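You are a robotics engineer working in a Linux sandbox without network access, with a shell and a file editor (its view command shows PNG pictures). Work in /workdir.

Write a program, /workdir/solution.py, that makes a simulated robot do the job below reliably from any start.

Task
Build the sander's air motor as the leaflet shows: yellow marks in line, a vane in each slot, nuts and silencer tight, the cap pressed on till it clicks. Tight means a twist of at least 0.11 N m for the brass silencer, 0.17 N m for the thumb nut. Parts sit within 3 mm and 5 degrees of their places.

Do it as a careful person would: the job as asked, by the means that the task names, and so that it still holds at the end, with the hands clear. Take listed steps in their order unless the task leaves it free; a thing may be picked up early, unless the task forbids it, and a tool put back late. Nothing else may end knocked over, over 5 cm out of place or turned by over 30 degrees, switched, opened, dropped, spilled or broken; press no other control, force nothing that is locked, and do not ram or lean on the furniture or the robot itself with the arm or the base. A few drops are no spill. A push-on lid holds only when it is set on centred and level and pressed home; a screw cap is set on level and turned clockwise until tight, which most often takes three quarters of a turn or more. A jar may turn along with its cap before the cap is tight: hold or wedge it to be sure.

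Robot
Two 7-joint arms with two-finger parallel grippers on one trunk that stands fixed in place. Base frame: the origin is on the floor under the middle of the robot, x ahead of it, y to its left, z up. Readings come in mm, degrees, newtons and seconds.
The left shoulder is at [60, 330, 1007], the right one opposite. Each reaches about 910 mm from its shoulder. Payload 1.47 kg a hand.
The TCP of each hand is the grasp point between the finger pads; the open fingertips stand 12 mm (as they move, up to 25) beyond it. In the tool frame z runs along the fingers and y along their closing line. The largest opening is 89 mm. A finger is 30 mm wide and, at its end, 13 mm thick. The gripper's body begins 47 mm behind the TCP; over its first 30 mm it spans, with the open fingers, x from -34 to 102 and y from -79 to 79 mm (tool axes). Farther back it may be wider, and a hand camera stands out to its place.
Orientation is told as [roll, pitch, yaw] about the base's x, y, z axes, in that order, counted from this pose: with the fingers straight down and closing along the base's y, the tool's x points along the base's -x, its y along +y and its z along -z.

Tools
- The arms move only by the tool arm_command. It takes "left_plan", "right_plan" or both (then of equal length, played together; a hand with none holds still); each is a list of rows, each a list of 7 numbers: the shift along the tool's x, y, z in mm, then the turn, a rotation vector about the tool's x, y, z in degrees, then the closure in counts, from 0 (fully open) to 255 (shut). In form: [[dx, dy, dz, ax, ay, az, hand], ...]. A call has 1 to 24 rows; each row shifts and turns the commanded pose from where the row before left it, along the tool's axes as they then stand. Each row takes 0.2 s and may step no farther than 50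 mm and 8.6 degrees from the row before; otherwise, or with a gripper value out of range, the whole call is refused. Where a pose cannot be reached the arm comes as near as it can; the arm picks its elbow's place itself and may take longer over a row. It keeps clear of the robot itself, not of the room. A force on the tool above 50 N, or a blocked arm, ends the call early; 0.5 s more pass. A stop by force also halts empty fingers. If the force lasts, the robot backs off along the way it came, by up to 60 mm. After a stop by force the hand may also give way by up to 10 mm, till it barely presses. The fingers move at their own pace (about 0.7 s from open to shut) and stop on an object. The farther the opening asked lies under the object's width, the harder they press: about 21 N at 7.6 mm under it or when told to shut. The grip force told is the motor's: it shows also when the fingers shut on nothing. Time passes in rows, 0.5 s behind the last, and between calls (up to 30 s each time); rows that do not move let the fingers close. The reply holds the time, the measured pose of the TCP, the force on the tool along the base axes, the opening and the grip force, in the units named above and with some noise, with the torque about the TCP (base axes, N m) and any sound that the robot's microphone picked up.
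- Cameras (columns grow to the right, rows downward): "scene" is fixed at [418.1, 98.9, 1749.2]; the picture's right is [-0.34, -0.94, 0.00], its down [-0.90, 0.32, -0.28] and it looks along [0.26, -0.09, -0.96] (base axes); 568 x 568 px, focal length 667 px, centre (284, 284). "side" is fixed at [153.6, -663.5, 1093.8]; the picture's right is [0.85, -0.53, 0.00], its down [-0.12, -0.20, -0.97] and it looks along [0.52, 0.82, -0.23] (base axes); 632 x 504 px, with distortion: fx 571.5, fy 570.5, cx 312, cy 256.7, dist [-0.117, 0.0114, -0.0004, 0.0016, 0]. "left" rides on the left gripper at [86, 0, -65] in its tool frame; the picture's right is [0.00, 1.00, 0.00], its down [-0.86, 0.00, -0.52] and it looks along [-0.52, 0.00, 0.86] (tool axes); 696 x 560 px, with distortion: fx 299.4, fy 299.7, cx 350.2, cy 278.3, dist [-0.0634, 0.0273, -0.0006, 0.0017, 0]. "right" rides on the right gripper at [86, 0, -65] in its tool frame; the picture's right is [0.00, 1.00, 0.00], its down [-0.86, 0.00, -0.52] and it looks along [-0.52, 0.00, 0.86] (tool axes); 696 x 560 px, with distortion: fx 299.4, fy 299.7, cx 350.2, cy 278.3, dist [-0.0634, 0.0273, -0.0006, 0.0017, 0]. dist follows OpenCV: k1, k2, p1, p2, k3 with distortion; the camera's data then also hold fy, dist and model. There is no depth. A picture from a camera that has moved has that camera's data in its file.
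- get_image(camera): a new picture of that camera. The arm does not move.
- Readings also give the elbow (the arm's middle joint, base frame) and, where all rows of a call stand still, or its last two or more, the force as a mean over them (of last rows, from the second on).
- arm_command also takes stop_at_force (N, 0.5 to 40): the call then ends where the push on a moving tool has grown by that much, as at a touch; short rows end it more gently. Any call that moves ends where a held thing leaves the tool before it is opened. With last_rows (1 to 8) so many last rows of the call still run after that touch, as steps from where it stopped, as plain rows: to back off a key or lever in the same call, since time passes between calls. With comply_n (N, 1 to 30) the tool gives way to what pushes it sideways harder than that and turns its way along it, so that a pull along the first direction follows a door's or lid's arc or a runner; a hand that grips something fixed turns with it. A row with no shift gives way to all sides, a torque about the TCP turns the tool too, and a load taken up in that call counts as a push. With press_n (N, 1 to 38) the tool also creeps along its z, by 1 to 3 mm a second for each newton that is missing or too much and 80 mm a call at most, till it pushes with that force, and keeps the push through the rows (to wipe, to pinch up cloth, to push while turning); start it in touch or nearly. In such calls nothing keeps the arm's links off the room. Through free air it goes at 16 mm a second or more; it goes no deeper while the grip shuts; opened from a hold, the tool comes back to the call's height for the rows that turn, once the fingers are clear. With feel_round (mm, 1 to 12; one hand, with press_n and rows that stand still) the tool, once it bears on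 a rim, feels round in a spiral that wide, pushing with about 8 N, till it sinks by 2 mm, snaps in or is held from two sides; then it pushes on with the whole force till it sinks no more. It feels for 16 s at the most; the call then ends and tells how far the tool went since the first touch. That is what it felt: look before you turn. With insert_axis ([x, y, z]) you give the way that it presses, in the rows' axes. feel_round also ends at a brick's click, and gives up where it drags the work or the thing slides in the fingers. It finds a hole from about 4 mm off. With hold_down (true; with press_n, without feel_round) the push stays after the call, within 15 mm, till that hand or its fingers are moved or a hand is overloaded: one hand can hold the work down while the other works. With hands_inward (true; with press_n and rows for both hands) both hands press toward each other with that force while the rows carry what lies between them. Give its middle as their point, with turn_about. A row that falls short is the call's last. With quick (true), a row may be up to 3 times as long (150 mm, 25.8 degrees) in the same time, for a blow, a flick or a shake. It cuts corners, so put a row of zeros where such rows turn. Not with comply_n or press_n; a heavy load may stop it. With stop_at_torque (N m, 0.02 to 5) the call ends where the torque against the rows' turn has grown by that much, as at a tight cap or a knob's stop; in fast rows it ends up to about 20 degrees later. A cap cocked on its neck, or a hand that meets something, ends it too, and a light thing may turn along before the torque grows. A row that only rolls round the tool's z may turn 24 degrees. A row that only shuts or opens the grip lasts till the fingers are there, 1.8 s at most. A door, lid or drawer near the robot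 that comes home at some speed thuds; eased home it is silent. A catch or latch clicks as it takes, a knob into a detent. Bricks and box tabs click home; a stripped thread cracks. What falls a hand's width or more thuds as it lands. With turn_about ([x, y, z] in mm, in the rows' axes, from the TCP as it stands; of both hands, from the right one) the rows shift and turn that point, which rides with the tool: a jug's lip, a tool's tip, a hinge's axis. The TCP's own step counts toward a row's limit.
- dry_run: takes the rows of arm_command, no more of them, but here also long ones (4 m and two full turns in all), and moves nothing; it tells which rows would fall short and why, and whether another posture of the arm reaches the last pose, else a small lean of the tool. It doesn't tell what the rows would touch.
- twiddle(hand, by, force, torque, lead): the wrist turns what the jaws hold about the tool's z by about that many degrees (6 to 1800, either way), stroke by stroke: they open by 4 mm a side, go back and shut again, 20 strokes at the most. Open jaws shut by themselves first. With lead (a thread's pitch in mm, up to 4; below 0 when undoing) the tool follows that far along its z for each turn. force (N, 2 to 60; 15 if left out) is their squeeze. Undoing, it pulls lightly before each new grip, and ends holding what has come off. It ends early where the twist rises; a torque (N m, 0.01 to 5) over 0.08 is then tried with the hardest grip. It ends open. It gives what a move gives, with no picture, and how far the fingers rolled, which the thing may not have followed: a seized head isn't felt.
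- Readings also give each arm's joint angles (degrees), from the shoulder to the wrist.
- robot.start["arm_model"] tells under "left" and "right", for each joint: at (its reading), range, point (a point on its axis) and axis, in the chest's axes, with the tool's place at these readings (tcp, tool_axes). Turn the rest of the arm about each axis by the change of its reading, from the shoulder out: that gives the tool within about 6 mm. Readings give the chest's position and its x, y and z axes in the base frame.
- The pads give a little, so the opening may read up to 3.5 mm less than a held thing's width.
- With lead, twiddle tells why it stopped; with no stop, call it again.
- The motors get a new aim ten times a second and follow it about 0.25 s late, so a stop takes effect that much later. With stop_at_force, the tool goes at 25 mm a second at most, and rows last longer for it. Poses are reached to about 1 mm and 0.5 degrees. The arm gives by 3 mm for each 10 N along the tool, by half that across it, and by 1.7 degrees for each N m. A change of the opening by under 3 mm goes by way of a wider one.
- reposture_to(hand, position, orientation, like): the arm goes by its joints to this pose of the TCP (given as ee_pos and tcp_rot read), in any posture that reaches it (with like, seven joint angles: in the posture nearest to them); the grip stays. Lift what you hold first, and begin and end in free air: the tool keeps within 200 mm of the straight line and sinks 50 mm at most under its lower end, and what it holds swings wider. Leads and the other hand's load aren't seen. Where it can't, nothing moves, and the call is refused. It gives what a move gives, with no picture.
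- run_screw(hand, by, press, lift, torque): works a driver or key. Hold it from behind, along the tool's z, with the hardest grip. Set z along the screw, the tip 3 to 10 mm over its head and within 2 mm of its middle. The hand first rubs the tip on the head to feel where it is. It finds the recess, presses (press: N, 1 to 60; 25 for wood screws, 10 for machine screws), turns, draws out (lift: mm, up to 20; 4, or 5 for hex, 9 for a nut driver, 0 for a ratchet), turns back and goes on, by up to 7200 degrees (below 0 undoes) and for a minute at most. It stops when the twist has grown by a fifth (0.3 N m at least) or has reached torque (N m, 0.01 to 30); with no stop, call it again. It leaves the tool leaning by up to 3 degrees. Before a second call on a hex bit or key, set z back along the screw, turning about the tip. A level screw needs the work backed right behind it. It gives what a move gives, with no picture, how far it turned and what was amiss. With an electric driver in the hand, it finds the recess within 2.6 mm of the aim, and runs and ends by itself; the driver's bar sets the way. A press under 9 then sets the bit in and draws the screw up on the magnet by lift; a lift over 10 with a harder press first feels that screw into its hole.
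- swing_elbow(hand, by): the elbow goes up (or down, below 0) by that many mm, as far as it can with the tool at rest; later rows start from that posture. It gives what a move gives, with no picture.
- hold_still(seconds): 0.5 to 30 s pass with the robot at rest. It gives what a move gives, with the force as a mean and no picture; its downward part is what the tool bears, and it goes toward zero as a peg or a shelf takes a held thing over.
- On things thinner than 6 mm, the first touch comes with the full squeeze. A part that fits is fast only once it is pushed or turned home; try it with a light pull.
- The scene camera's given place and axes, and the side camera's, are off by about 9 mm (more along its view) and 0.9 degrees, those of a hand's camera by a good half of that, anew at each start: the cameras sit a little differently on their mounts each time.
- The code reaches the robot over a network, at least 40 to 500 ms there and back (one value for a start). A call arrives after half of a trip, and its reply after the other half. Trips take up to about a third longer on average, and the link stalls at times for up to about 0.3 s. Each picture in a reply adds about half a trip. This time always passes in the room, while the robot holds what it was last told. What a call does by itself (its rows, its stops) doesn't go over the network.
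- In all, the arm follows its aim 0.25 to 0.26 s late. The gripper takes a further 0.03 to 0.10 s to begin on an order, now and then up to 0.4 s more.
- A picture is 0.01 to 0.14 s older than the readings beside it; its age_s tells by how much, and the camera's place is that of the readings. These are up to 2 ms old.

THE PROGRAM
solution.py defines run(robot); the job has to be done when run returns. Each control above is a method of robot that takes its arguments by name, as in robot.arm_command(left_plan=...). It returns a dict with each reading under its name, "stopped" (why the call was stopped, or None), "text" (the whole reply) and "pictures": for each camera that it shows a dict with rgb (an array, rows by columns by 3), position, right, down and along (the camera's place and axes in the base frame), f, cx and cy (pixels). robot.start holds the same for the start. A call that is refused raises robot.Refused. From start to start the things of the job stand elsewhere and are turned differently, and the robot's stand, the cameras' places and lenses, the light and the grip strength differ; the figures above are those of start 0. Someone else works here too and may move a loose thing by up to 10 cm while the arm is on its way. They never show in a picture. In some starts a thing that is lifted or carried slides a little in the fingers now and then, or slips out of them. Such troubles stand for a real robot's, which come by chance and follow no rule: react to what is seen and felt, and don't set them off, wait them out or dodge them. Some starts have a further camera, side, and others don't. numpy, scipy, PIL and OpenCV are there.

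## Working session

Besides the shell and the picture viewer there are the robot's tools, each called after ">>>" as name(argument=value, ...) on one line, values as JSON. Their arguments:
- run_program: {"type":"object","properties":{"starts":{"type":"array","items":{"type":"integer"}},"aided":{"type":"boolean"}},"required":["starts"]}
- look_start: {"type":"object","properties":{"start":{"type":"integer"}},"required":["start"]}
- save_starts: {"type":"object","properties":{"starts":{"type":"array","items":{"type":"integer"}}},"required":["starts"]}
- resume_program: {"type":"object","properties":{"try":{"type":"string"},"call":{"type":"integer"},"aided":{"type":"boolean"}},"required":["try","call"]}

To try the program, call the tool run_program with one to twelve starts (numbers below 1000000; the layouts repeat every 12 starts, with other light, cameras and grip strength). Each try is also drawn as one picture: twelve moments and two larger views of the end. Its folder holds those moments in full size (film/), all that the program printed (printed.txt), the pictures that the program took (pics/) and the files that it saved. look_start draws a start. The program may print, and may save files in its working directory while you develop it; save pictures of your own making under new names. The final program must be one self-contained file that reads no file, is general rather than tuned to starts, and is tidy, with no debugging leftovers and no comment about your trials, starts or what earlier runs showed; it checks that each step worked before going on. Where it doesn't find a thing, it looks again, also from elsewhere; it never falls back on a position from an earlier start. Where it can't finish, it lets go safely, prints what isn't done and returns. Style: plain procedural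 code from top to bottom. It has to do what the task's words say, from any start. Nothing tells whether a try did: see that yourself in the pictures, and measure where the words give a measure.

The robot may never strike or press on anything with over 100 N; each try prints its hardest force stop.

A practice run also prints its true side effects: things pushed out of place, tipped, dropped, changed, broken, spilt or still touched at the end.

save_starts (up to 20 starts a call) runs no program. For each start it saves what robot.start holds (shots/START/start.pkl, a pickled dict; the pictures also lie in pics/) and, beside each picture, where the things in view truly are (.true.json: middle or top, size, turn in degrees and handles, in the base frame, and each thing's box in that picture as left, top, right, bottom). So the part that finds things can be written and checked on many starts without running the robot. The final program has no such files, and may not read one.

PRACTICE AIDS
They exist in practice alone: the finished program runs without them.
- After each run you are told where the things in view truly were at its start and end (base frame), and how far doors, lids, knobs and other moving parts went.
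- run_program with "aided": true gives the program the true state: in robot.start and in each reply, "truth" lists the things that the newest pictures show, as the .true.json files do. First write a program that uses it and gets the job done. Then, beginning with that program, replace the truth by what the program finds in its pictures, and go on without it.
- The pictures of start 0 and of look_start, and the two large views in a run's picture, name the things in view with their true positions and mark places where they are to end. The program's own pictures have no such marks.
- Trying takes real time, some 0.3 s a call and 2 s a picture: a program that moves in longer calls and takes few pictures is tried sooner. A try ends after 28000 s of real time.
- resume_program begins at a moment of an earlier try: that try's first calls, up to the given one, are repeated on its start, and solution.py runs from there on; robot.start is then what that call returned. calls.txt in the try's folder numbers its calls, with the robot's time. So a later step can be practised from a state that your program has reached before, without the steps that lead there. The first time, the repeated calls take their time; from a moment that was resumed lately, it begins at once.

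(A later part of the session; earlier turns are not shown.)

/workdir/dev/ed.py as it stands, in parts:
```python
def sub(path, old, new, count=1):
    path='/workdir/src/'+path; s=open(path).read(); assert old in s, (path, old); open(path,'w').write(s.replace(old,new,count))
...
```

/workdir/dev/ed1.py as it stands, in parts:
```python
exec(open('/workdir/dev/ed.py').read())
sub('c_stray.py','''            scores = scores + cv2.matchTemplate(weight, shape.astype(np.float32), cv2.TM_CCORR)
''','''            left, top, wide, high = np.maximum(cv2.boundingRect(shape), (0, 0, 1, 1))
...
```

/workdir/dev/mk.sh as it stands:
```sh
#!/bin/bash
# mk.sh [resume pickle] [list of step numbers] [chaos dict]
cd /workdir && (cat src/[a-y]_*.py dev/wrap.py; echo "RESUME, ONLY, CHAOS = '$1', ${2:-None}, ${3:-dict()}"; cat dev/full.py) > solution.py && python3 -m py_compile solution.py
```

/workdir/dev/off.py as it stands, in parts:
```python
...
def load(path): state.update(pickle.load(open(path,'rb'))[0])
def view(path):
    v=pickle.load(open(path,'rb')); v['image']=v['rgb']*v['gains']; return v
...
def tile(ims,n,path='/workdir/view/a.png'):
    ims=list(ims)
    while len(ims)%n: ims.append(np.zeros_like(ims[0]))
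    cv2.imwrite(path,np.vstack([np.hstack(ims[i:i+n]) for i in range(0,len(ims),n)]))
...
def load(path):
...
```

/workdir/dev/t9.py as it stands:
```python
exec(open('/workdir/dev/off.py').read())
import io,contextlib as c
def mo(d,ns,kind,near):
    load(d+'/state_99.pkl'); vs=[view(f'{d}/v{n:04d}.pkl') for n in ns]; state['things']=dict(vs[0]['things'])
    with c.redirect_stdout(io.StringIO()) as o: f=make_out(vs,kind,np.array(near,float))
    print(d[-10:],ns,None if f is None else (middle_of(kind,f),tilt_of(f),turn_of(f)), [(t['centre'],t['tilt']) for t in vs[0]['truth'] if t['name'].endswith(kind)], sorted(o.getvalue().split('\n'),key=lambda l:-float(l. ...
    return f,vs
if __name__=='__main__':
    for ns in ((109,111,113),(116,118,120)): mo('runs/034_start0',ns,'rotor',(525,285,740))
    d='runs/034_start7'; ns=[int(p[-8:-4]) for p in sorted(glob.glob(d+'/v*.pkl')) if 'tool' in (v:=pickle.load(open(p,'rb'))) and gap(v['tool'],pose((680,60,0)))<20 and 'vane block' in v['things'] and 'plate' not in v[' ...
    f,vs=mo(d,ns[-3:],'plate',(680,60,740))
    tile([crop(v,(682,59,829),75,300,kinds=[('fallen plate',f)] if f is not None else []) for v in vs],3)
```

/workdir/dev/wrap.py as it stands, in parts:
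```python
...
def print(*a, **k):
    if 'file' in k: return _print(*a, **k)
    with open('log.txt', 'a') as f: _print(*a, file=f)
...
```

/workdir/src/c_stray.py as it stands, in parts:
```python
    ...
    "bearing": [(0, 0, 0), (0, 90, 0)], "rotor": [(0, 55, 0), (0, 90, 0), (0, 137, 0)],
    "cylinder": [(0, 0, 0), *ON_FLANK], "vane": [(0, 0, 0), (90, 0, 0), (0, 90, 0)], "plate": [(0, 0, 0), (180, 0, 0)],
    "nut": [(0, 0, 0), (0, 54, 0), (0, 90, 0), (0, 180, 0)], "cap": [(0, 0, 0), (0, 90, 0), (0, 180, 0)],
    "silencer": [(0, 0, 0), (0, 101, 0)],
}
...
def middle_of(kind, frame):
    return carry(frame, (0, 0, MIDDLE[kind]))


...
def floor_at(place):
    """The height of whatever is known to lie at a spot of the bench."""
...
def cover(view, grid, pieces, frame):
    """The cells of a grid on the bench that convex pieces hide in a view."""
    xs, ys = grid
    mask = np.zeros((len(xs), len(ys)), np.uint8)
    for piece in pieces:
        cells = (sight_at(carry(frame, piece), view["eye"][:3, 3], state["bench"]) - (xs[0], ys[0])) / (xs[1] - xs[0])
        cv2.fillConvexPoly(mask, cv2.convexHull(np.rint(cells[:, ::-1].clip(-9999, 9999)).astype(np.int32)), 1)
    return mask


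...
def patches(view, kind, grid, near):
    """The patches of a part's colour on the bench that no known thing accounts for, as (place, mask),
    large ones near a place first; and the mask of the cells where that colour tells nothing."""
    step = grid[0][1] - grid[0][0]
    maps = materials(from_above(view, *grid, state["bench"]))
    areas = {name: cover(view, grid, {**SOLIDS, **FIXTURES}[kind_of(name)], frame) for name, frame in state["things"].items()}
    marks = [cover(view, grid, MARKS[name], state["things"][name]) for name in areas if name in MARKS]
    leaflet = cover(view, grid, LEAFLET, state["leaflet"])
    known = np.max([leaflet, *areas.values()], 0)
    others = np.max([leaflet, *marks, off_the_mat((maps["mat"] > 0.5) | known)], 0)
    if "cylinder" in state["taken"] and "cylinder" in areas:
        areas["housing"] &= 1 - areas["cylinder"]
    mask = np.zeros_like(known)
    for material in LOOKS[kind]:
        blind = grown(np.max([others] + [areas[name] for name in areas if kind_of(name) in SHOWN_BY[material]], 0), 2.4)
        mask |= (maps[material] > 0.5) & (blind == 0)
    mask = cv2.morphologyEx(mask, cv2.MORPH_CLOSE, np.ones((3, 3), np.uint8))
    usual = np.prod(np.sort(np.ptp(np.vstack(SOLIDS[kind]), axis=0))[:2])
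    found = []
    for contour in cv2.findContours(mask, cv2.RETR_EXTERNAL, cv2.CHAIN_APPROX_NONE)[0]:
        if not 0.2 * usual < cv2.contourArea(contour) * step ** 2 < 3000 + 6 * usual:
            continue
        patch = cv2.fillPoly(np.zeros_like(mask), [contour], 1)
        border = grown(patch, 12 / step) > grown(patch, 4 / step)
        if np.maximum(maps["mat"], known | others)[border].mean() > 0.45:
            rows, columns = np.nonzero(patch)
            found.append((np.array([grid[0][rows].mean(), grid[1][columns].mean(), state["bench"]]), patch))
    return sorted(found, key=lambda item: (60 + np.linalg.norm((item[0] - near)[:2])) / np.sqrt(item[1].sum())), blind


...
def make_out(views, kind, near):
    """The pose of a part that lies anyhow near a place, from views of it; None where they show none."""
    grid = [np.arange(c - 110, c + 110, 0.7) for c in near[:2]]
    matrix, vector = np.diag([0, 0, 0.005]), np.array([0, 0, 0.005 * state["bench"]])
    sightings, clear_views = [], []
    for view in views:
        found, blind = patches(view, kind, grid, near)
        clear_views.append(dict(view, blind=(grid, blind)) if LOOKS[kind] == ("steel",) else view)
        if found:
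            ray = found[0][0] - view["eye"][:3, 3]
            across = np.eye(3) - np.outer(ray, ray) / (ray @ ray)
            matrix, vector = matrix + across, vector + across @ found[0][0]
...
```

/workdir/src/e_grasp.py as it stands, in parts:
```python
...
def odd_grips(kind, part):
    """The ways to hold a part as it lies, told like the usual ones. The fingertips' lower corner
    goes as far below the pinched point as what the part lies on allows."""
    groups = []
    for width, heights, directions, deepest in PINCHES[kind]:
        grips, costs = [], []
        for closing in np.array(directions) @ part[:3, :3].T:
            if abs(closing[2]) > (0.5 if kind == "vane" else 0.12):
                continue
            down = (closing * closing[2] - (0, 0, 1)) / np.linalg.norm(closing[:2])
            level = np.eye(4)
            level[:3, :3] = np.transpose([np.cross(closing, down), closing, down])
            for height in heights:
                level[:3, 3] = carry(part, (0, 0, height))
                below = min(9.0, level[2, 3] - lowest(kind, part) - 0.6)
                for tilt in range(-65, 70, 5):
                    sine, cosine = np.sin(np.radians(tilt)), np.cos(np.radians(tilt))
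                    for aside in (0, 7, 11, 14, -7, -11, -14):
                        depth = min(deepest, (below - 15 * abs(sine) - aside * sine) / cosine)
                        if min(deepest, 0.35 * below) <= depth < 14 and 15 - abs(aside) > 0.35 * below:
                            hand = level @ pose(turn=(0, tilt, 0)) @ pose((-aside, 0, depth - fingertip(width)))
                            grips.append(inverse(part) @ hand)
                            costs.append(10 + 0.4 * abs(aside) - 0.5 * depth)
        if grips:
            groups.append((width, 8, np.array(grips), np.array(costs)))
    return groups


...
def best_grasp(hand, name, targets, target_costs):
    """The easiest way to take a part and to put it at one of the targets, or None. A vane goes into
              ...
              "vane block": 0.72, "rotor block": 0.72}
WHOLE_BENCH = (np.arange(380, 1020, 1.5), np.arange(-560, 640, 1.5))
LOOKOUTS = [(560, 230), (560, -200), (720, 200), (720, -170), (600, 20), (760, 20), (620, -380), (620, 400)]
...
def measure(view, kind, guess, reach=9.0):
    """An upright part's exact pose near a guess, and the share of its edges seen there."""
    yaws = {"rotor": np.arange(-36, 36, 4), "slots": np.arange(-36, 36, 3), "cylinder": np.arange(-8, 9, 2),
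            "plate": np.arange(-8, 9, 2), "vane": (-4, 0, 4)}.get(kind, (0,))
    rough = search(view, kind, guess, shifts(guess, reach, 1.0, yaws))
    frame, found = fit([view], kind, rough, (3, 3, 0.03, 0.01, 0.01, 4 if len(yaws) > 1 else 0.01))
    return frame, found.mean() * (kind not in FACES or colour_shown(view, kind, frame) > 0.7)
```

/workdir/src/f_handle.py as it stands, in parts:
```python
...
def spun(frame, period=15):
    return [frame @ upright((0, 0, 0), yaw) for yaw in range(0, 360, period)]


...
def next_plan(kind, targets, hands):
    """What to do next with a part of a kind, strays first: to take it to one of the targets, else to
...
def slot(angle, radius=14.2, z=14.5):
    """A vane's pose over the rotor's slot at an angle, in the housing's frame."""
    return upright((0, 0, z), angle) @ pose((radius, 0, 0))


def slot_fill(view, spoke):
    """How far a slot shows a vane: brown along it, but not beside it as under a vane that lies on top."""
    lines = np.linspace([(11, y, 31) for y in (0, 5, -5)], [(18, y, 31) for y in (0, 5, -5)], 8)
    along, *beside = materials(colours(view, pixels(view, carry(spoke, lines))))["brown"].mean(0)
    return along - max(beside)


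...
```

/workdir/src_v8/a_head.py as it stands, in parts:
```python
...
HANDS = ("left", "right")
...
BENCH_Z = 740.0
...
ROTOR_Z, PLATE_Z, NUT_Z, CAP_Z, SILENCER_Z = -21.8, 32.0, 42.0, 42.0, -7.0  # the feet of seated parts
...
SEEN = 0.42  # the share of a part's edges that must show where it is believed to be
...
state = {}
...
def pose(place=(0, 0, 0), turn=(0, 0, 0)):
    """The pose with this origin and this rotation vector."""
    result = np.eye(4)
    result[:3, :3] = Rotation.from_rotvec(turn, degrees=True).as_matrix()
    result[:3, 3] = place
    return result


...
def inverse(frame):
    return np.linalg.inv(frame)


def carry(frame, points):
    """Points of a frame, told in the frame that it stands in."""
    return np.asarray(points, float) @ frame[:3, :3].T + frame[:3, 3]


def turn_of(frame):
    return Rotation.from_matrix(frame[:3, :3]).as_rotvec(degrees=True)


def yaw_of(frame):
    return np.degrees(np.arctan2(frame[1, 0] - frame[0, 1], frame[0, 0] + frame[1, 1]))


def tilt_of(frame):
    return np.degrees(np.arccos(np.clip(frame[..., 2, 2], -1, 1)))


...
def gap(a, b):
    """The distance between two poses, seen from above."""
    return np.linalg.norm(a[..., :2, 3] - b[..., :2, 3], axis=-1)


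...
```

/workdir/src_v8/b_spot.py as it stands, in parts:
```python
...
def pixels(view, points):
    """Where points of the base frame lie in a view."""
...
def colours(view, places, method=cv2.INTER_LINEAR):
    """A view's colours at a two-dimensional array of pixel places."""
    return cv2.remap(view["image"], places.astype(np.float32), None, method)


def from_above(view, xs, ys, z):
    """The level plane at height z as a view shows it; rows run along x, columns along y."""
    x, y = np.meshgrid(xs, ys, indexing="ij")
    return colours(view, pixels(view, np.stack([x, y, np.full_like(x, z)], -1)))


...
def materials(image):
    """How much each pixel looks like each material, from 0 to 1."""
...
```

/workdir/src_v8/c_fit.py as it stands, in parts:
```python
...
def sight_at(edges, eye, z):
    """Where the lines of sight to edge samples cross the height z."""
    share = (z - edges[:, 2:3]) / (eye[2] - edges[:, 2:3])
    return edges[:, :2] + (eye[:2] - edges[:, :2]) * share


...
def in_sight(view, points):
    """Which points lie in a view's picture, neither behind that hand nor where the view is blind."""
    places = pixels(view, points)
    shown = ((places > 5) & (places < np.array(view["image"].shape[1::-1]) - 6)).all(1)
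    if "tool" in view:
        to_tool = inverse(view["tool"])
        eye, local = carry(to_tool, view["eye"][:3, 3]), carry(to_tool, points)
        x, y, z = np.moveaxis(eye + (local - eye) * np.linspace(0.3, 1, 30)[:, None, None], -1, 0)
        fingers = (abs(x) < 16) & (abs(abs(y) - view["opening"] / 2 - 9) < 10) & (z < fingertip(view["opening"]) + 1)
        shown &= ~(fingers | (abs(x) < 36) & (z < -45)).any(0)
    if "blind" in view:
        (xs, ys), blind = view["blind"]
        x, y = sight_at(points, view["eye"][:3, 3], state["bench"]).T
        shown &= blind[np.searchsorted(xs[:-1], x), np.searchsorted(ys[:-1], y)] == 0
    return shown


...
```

View /workdir/view/a.png

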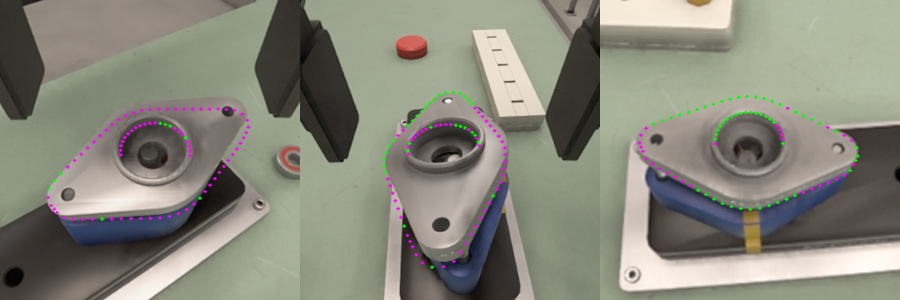

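```bash
cd /workdir; export OMP_NUM_THREADS=1; python3 - <<'E'
import sys; sys.path.insert(0,'dev')
from ed import *
sub('c_stray.py','''"vane": [(0, 0, 0), (90, 0, 0), (0, 90, 0)], "plate": [(0, 0, 0), (180, 0, 0)],
''','''"vane": [(0, 0, 0), (90, 0, 0), (0, 90, 0)],
    "plate": [(0, 0, 0), (10, 0, 0), (180, 0, 0)],
''')
E
sed -n '/^RESTS/,/^}/p' src/c_stray.py
cat > /tmp/t.py <<'E'
exec(open('/workdir/dev/t9.py').read().split("if __name__")[0])
d='runs/034_start7'; ns=[int(p[-8:-4]) for p in sorted(glob.glob(d+'/v*.pkl')) if 'tool' in (v:=pickle.load(open(p,'rb'))) and gap(v['tool'],pose((680,60,0)))<20 and 'vane block' in v['things'] and 'plate' not in v['things'] and not v['held']]
print(ns[-9:])
for sel in (ns[-4:-1],ns[-7:-4]):
    f,vs=mo(d,sel,'plate',(680,60,740))
    if f is None: continue
    state['things']['plate']=f; state['barred']={h:[] for h in HANDS}
    T=state['things']['housing']@np.array(spun(pose((0,0,PLATE_Z)),180))
    for h in HANDS:
        p=best_grasp(h,'plate',T,0); print(h,p and (p['cost'],180-tilt_of(f@p['grip'])))
E
python3 /tmp/t.py &
cat > /tmp/u.py <<'E'
exec(open('/workdir/dev/off.py').read())
full,empty=[],[]
for d in sorted(glob.glob('/workdir/runs/03[01]_start*'))+['runs/034_start11']:
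    load(d+'/state_99.pkl')
    for p in sorted(glob.glob(d+'/v*.pkl'))[:95]:
        v=view(p); t=v['things']
        if 'tool' not in v or v['held'] or len(v['housing'])<2 or 'cylinder' not in t: continue
        H=v['housing'][v['hand']]
        if gap(t['cylinder'],H)>5 or gap(v['tool'],H)>40 or 'plate' not in t or gap(t['plate'],H)<5: continue
        r,share=measure(v,'slots',H@pose((0,0,ROTOR_Z)),1)
        if share<SEEN: continue
        for a in yaw_of(inverse(H)@r)+72*np.arange(5):
            S=H@slot(a,0,0); old=materials(colours(v,pixels(v,carry(S,np.linspace((11,0,31),(18,0,31),8))[None])))['brown'].mean()
            (full if old>=.4 else empty).append((round(float(slot_fill(v,S)),2),round(float(old),2),p[-20:-4]))
print(len(full),sorted(full)[:8]); print(len(empty),sorted(empty)[-3:])
E
timeout 550 python3 /tmp/u.py; wait
```

```text
RESTS = {
    "bearing": [(0, 0, 0), (0, 90, 0)], "rotor": [(0, 55, 0), (0, 90, 0), (0, 137, 0)],
    "cylinder": [(0, 0, 0), *ON_FLANK], "vane": [(0, 0, 0), (90, 0, 0), (0, 90, 0)],
    "plate": [(0, 0, 0), (10, 0, 0), (180, 0, 0)],
    "nut": [(0, 0, 0), (0, 54, 0), (0, 90, 0), (0, 180, 0)], "cap": [(0, 0, 0), (0, 90, 0), (0, 180, 0)],
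    "silencer": [(0, 0, 0), (0, 101, 0)],
}
[287, 289, 291, 383]
034_start7 [287, 289, 291] None [([684.0, 59.0, 829.0], 10)]     plate (0, 0, 0) 0.75 score -999 iou 0.63 share 0.39 of 62 tilt 2 low 733.1
923 [(-0.38, 0.62, '34_start11/v0102'), (0.0, 1.0, '34_start11/v0104'), (0.12, 1.0, '34_start11/v0124'), (0.4, 0.4, '1_start113/v0245'), (0.4, 0.4, '1_start119/v0198'), (0.4, 0.4, '1_start120/v0203'), (0.41, 0.41, '0_start109/v0191'), (0.41, 0.41, '1_start115/v0181')]
512 [(0.39, 0.39, '1_start119/v0199'), (0.39, 0.39, '1_start120/v0192'), (0.4, 0.4, '0_start109/v0192')]Traceback (most recent call last):
  File "/tmp/t.py", line 5, in <module>
    f,vs=mo(d,sel,'plate',(680,60,740))
         ~~^^^^^^^^^^^^^^^^^^^^^^^^^^^^
  File "<string>", line 4, in mo
IndexError: list index out of range
```

```bash
cd /workdir; export OMP_NUM_THREADS=1; cat > /tmp/t.py <<'E'
exec(open('/workdir/dev/t9.py').read().split("if __name__")[0])
d='runs/034_start7'; load(d+'/state_99.pkl')
print([ (int(p[-8:-4]), v['tool'][:2,3].round().tolist(), 'plate' in v['things']) for p in sorted(glob.glob(d+'/v*.pkl'))[-75:] if 'tool' in (v:=pickle.load(open(p,'rb'))) and gap(v['tool'],pose((680,60,0)))<45 and int(p[-8:-4])>270])
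vs=[view(f'{d}/v{n:04d}.pkl') for n in (287,289,291)]; state['things']=dict(vs[0]['things']); near=np.array([680,60,740.]); ims=[]
grid=[np.arange(c-110,c+110,.7) for c in near[:2]]
for v in vs:
    found,blind=patches(v,'plate',grid,near); im=from_above(v,*grid,740)[...,::-1].clip(0,255).astype('u1').copy()
    im[blind>0,0]=255
    for pl,m in found[:1]: im[m>0,1]=255
    print([(pl.round(),int(m.sum()*.49)) for pl,m in found]); ims.append(im)
tile(ims,3)
E
python3 /tmp/t.py
```

```text
[(272, [682.0, 61.0], False), (273, [682.0, 61.0], False), (276, [682.0, 60.0], True), (279, [683.0, 62.0], True), (281, [680.0, 61.0], True), (283, [681.0, 60.0], True), (287, [682.0, 59.0], False), (289, [680.0, 61.0], False), (291, [680.0, 61.0], False), (383, [686.0, 53.0], False)]
[]
[]
[(array([687.,  -9., 740.]), 2922)]
```

View /workdir/view/a.png

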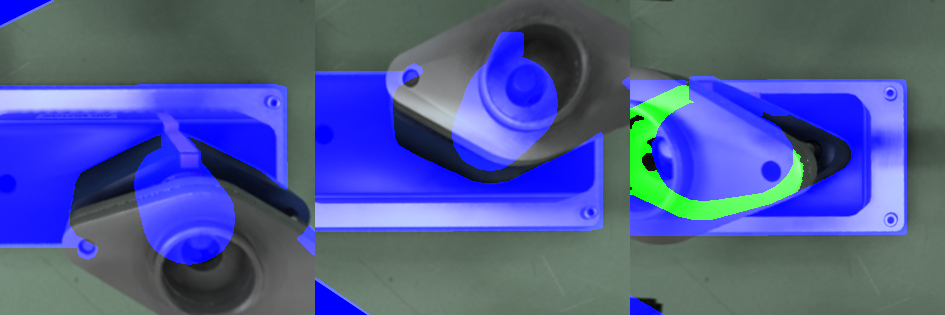

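```bash
cd /workdir; export OMP_NUM_THREADS=1; cp -r src src_v9; python3 - <<'E'
import sys; sys.path.insert(0,'dev')
from ed import *
sub('c_fit.py','''        (xs, ys), blind = view["blind"]
        x, y = sight_at(points, view["eye"][:3, 3], state["bench"]).T''','''        (xs, ys, z), blind = view["blind"]
        x, y = sight_at(points, view["eye"][:3, 3], z).T''')
sub('c_stray.py','''    """The cells of a grid on the bench that convex pieces hide in a view."""
    xs, ys = grid''','''    """The cells of a level grid that convex pieces hide in a view."""
    xs, ys, z = grid''')
sub('c_stray.py','view["eye"][:3, 3], state["bench"]) - (xs[0], ys[0]))','view["eye"][:3, 3], z) - (xs[0], ys[0]))')
sub('c_stray.py','from_above(view, *grid, state["bench"])','from_above(view, *grid)')
sub('c_stray.py','grid[1][columns].mean(), state["bench"]])','grid[1][columns].mean(), grid[2]])')
sub('c_stray.py',"a part's colour on the bench that no known","a part's colour on a level grid that no known")
sub('c_stray.py','''    grid = [np.arange(c - 110, c + 110, 0.7) for c in near[:2]]
    matrix, vector = np.diag([0, 0, 0.005]), np.array([0, 0, 0.005 * state["bench"]])''','''    grid = [np.arange(c - 110, c + 110, 0.7) for c in near[:2]] + [floor_at(near)]
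    matrix, vector = np.diag([0, 0, 0.005]), np.array([0, 0, 0.005 * grid[2]])''')
sub('e_grasp.py','np.arange(-560, 640, 1.5))','np.arange(-560, 640, 1.5), BENCH_Z)')
E
cat > /tmp/t.py <<'E'
exec(open('/workdir/dev/t9.py').read().split("if __name__")[0])
d='runs/034_start7'
for sel,near in (((287,289,291),(680,60,740)),((287,289,291),(704,56,740)),((279,281,283),(700,56,740))):
    load(d+'/state_99.pkl'); vs=[view(f'{d}/v{n:04d}.pkl') for n in sel]; state['things']={k:x for k,x in vs[0]['things'].items() if k!='plate'}
    with c.redirect_stdout(io.StringIO()) as o: f=make_out(vs,'plate',np.array(near,float))
    print(None if f is None else (middle_of('plate',f),tilt_of(f)), sorted(o.getvalue().split('\n'),key=lambda l:-float(l.split('score')[1].split()[0]) if l else 1e9)[0])
    if f is None: continue
    state['things']['plate']=f; state['barred']={h:[] for h in HANDS}
    T=state['things']['housing']@np.array(spun(pose((0,0,PLATE_Z)),180))
    for h in HANDS:
        p=best_grasp(h,'plate',T,0); print(h,p and (p['cost'],180-tilt_of(f@p['grip'])))
mo('runs/034_start0',(109,111,113),'rotor',(525,285,740))
mo('runs/034_start11',(100,102,104),'vane',(680,60,740))
E
python3 /tmp/t.py 2>&1 | cut -c1-220 & timeout 550 python3 dev/ev.py new | tail -1 | cut -c1-120; wait
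```

```text
(array([683.64,  59.49, 827.3 ]), np.float64(9.994768075694031))     plate (10, 0, 0) 0.75 score 49 iou 0.88 share 0.87 of 160 tilt 10 low 815.1
left None
right None
(array([683.63,  59.48, 827.29]), np.float64(10.07281331765672))     plate (10, 0, 0) 0.75 score 49 iou 0.88 share 0.86 of 161 tilt 10 low 815.0
left None
right None
(array([684.03,  59.3 , 827.33]), np.float64(11.206085416619294))     plate (10, 0, 0) 0.75 score 33 iou 0.88 share 0.71 of 160 tilt 11 low 814.6
left None
right None
034_start0 (109, 111, 113) (array([528.63, 289.84, 759.74]), np.float64(89.98207114409647), array([-54.25,  77.62,  54.26])) [([528.0, 288.0, 760.0], 90)]     rotor (0, 90, 0) 1 score 70 iou 0.72 share 0.77 of 262 tilt 9
Traceback (most recent call last):
  File "/tmp/t.py", line 13, in <module>
    mo('runs/034_start11',(100,102,104),'vane',(680,60,740))
    ~~^^^^^^^^^^^^^^^^^^^^^^^^^^^^^^^^^^^^^^^^^^^^^^^^^^^^^^
  File "<string>", line 4, in mo
  File "<string>", line 6, in view
FileNotFoundError: [Errno 2] No such file or directory: 'runs/034_start11/v0100.pkl'
new n 134 good 119 none [(105, 'vane')] bad [(110, 'vane', np.float64(11.5), 0), (111, 'vane', np.float64(11.5), 0), (11
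```

```bash
cd /workdir; export OMP_NUM_THREADS=1; cat > /tmp/t.py <<'E'
exec(open('/workdir/dev/t9.py').read().split("if __name__")[0])
d='runs/034_start7'
load(d+'/state_99.pkl'); vs=[view(f'{d}/v{n:04d}.pkl') for n in (287,289,291)]; state['things']={k:x for k,x in vs[0]['things'].items() if k!='plate'}
with c.redirect_stdout(io.StringIO()) as o: f=make_out(vs,'plate',np.array((680,60,740.)))
state['things']['plate']=f; state['barred']={h:[] for h in HANDS}; state['strayed']['plate']=f[:3,3]
T=state['things']['housing']@np.array(spun(pose((0,0,PLATE_Z)),180))
p=next_plan('plate',T,HANDS); print(turn_of(f), f[:3,0], p and {k:(x[:3,3] if k=='target' else x) for k,x in p.items() if k in ('cost','hand','target','way')})
E
python3 /tmp/t.py; dev/mk.sh "" None "dict(by={0:'rotor! cap!',2:'plate! silencer!',3:'vane! cap!',5:'cylinder! plate!',7:'vane! plate!',8:'rotor! bearing!',10:'plate! cap!',11:'vane! silencer!'},seed=4)"
```

```text
[ 6.21  7.83 -3.94] [ 0.99 -0.06 -0.14] {'cost': np.float64(136.65971879832898), 'hand': 'left', 'way': array([77.27, 20.71,  0.  ])}
```

```bash
cd /workdir; export OMP_NUM_THREADS=1; python3 - <<'E'
import sys; sys.path.insert(0,'dev')
from ed import *
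sub('e_grasp.py','(0.5 if kind == "vane" else 0.12)','(0.5 if kind in ("vane", "plate", "cylinder") else 0.12)')
E
python3 /tmp/t.py; dev/mk.sh "" None "dict(by={0:'rotor! cap!',2:'plate! silencer!',3:'vane! cap!',5:'cylinder! plate!',7:'vane! plate!',8:'rotor! bearing!',10:'plate! cap!',11:'vane! silencer!'},seed=4)"
```

```text
[ 6.21  7.83 -3.94] [ 0.99 -0.06 -0.14] {'cost': np.float64(72.51653209929222), 'hand': 'left', 'target': array([545. , 200. , 744.9])}
```

```bash
cd /workdir; ls; wc -l src/*.py solution.py; cat dev/mk.sh
```

```text
__pycache__
dev
pics
runs
shots
solution.py
src
src_v1
src_v2
src_v3
src_v4
src_v5
src_v6
src_v7
src_v8
src_v9
start0
view
    96 src/a_head.py
   175 src/b_spot.py
   295 src/c_fit.py
   161 src/c_stray.py
   335 src/d_move.py
   391 src/e_grasp.py
   348 src/f_handle.py
   248 src/g_steps.py
  2163 solution.py
  4212 total
#!/bin/bash
# mk.sh [resume pickle] [list of step numbers] [chaos dict]
cd /workdir && (cat src/[a-y]_*.py dev/wrap.py; echo "RESUME, ONLY, CHAOS = '$1', ${2:-None}, ${3:-dict()}"; cat dev/full.py) > solution.py && python3 -m py_compile solution.py
```

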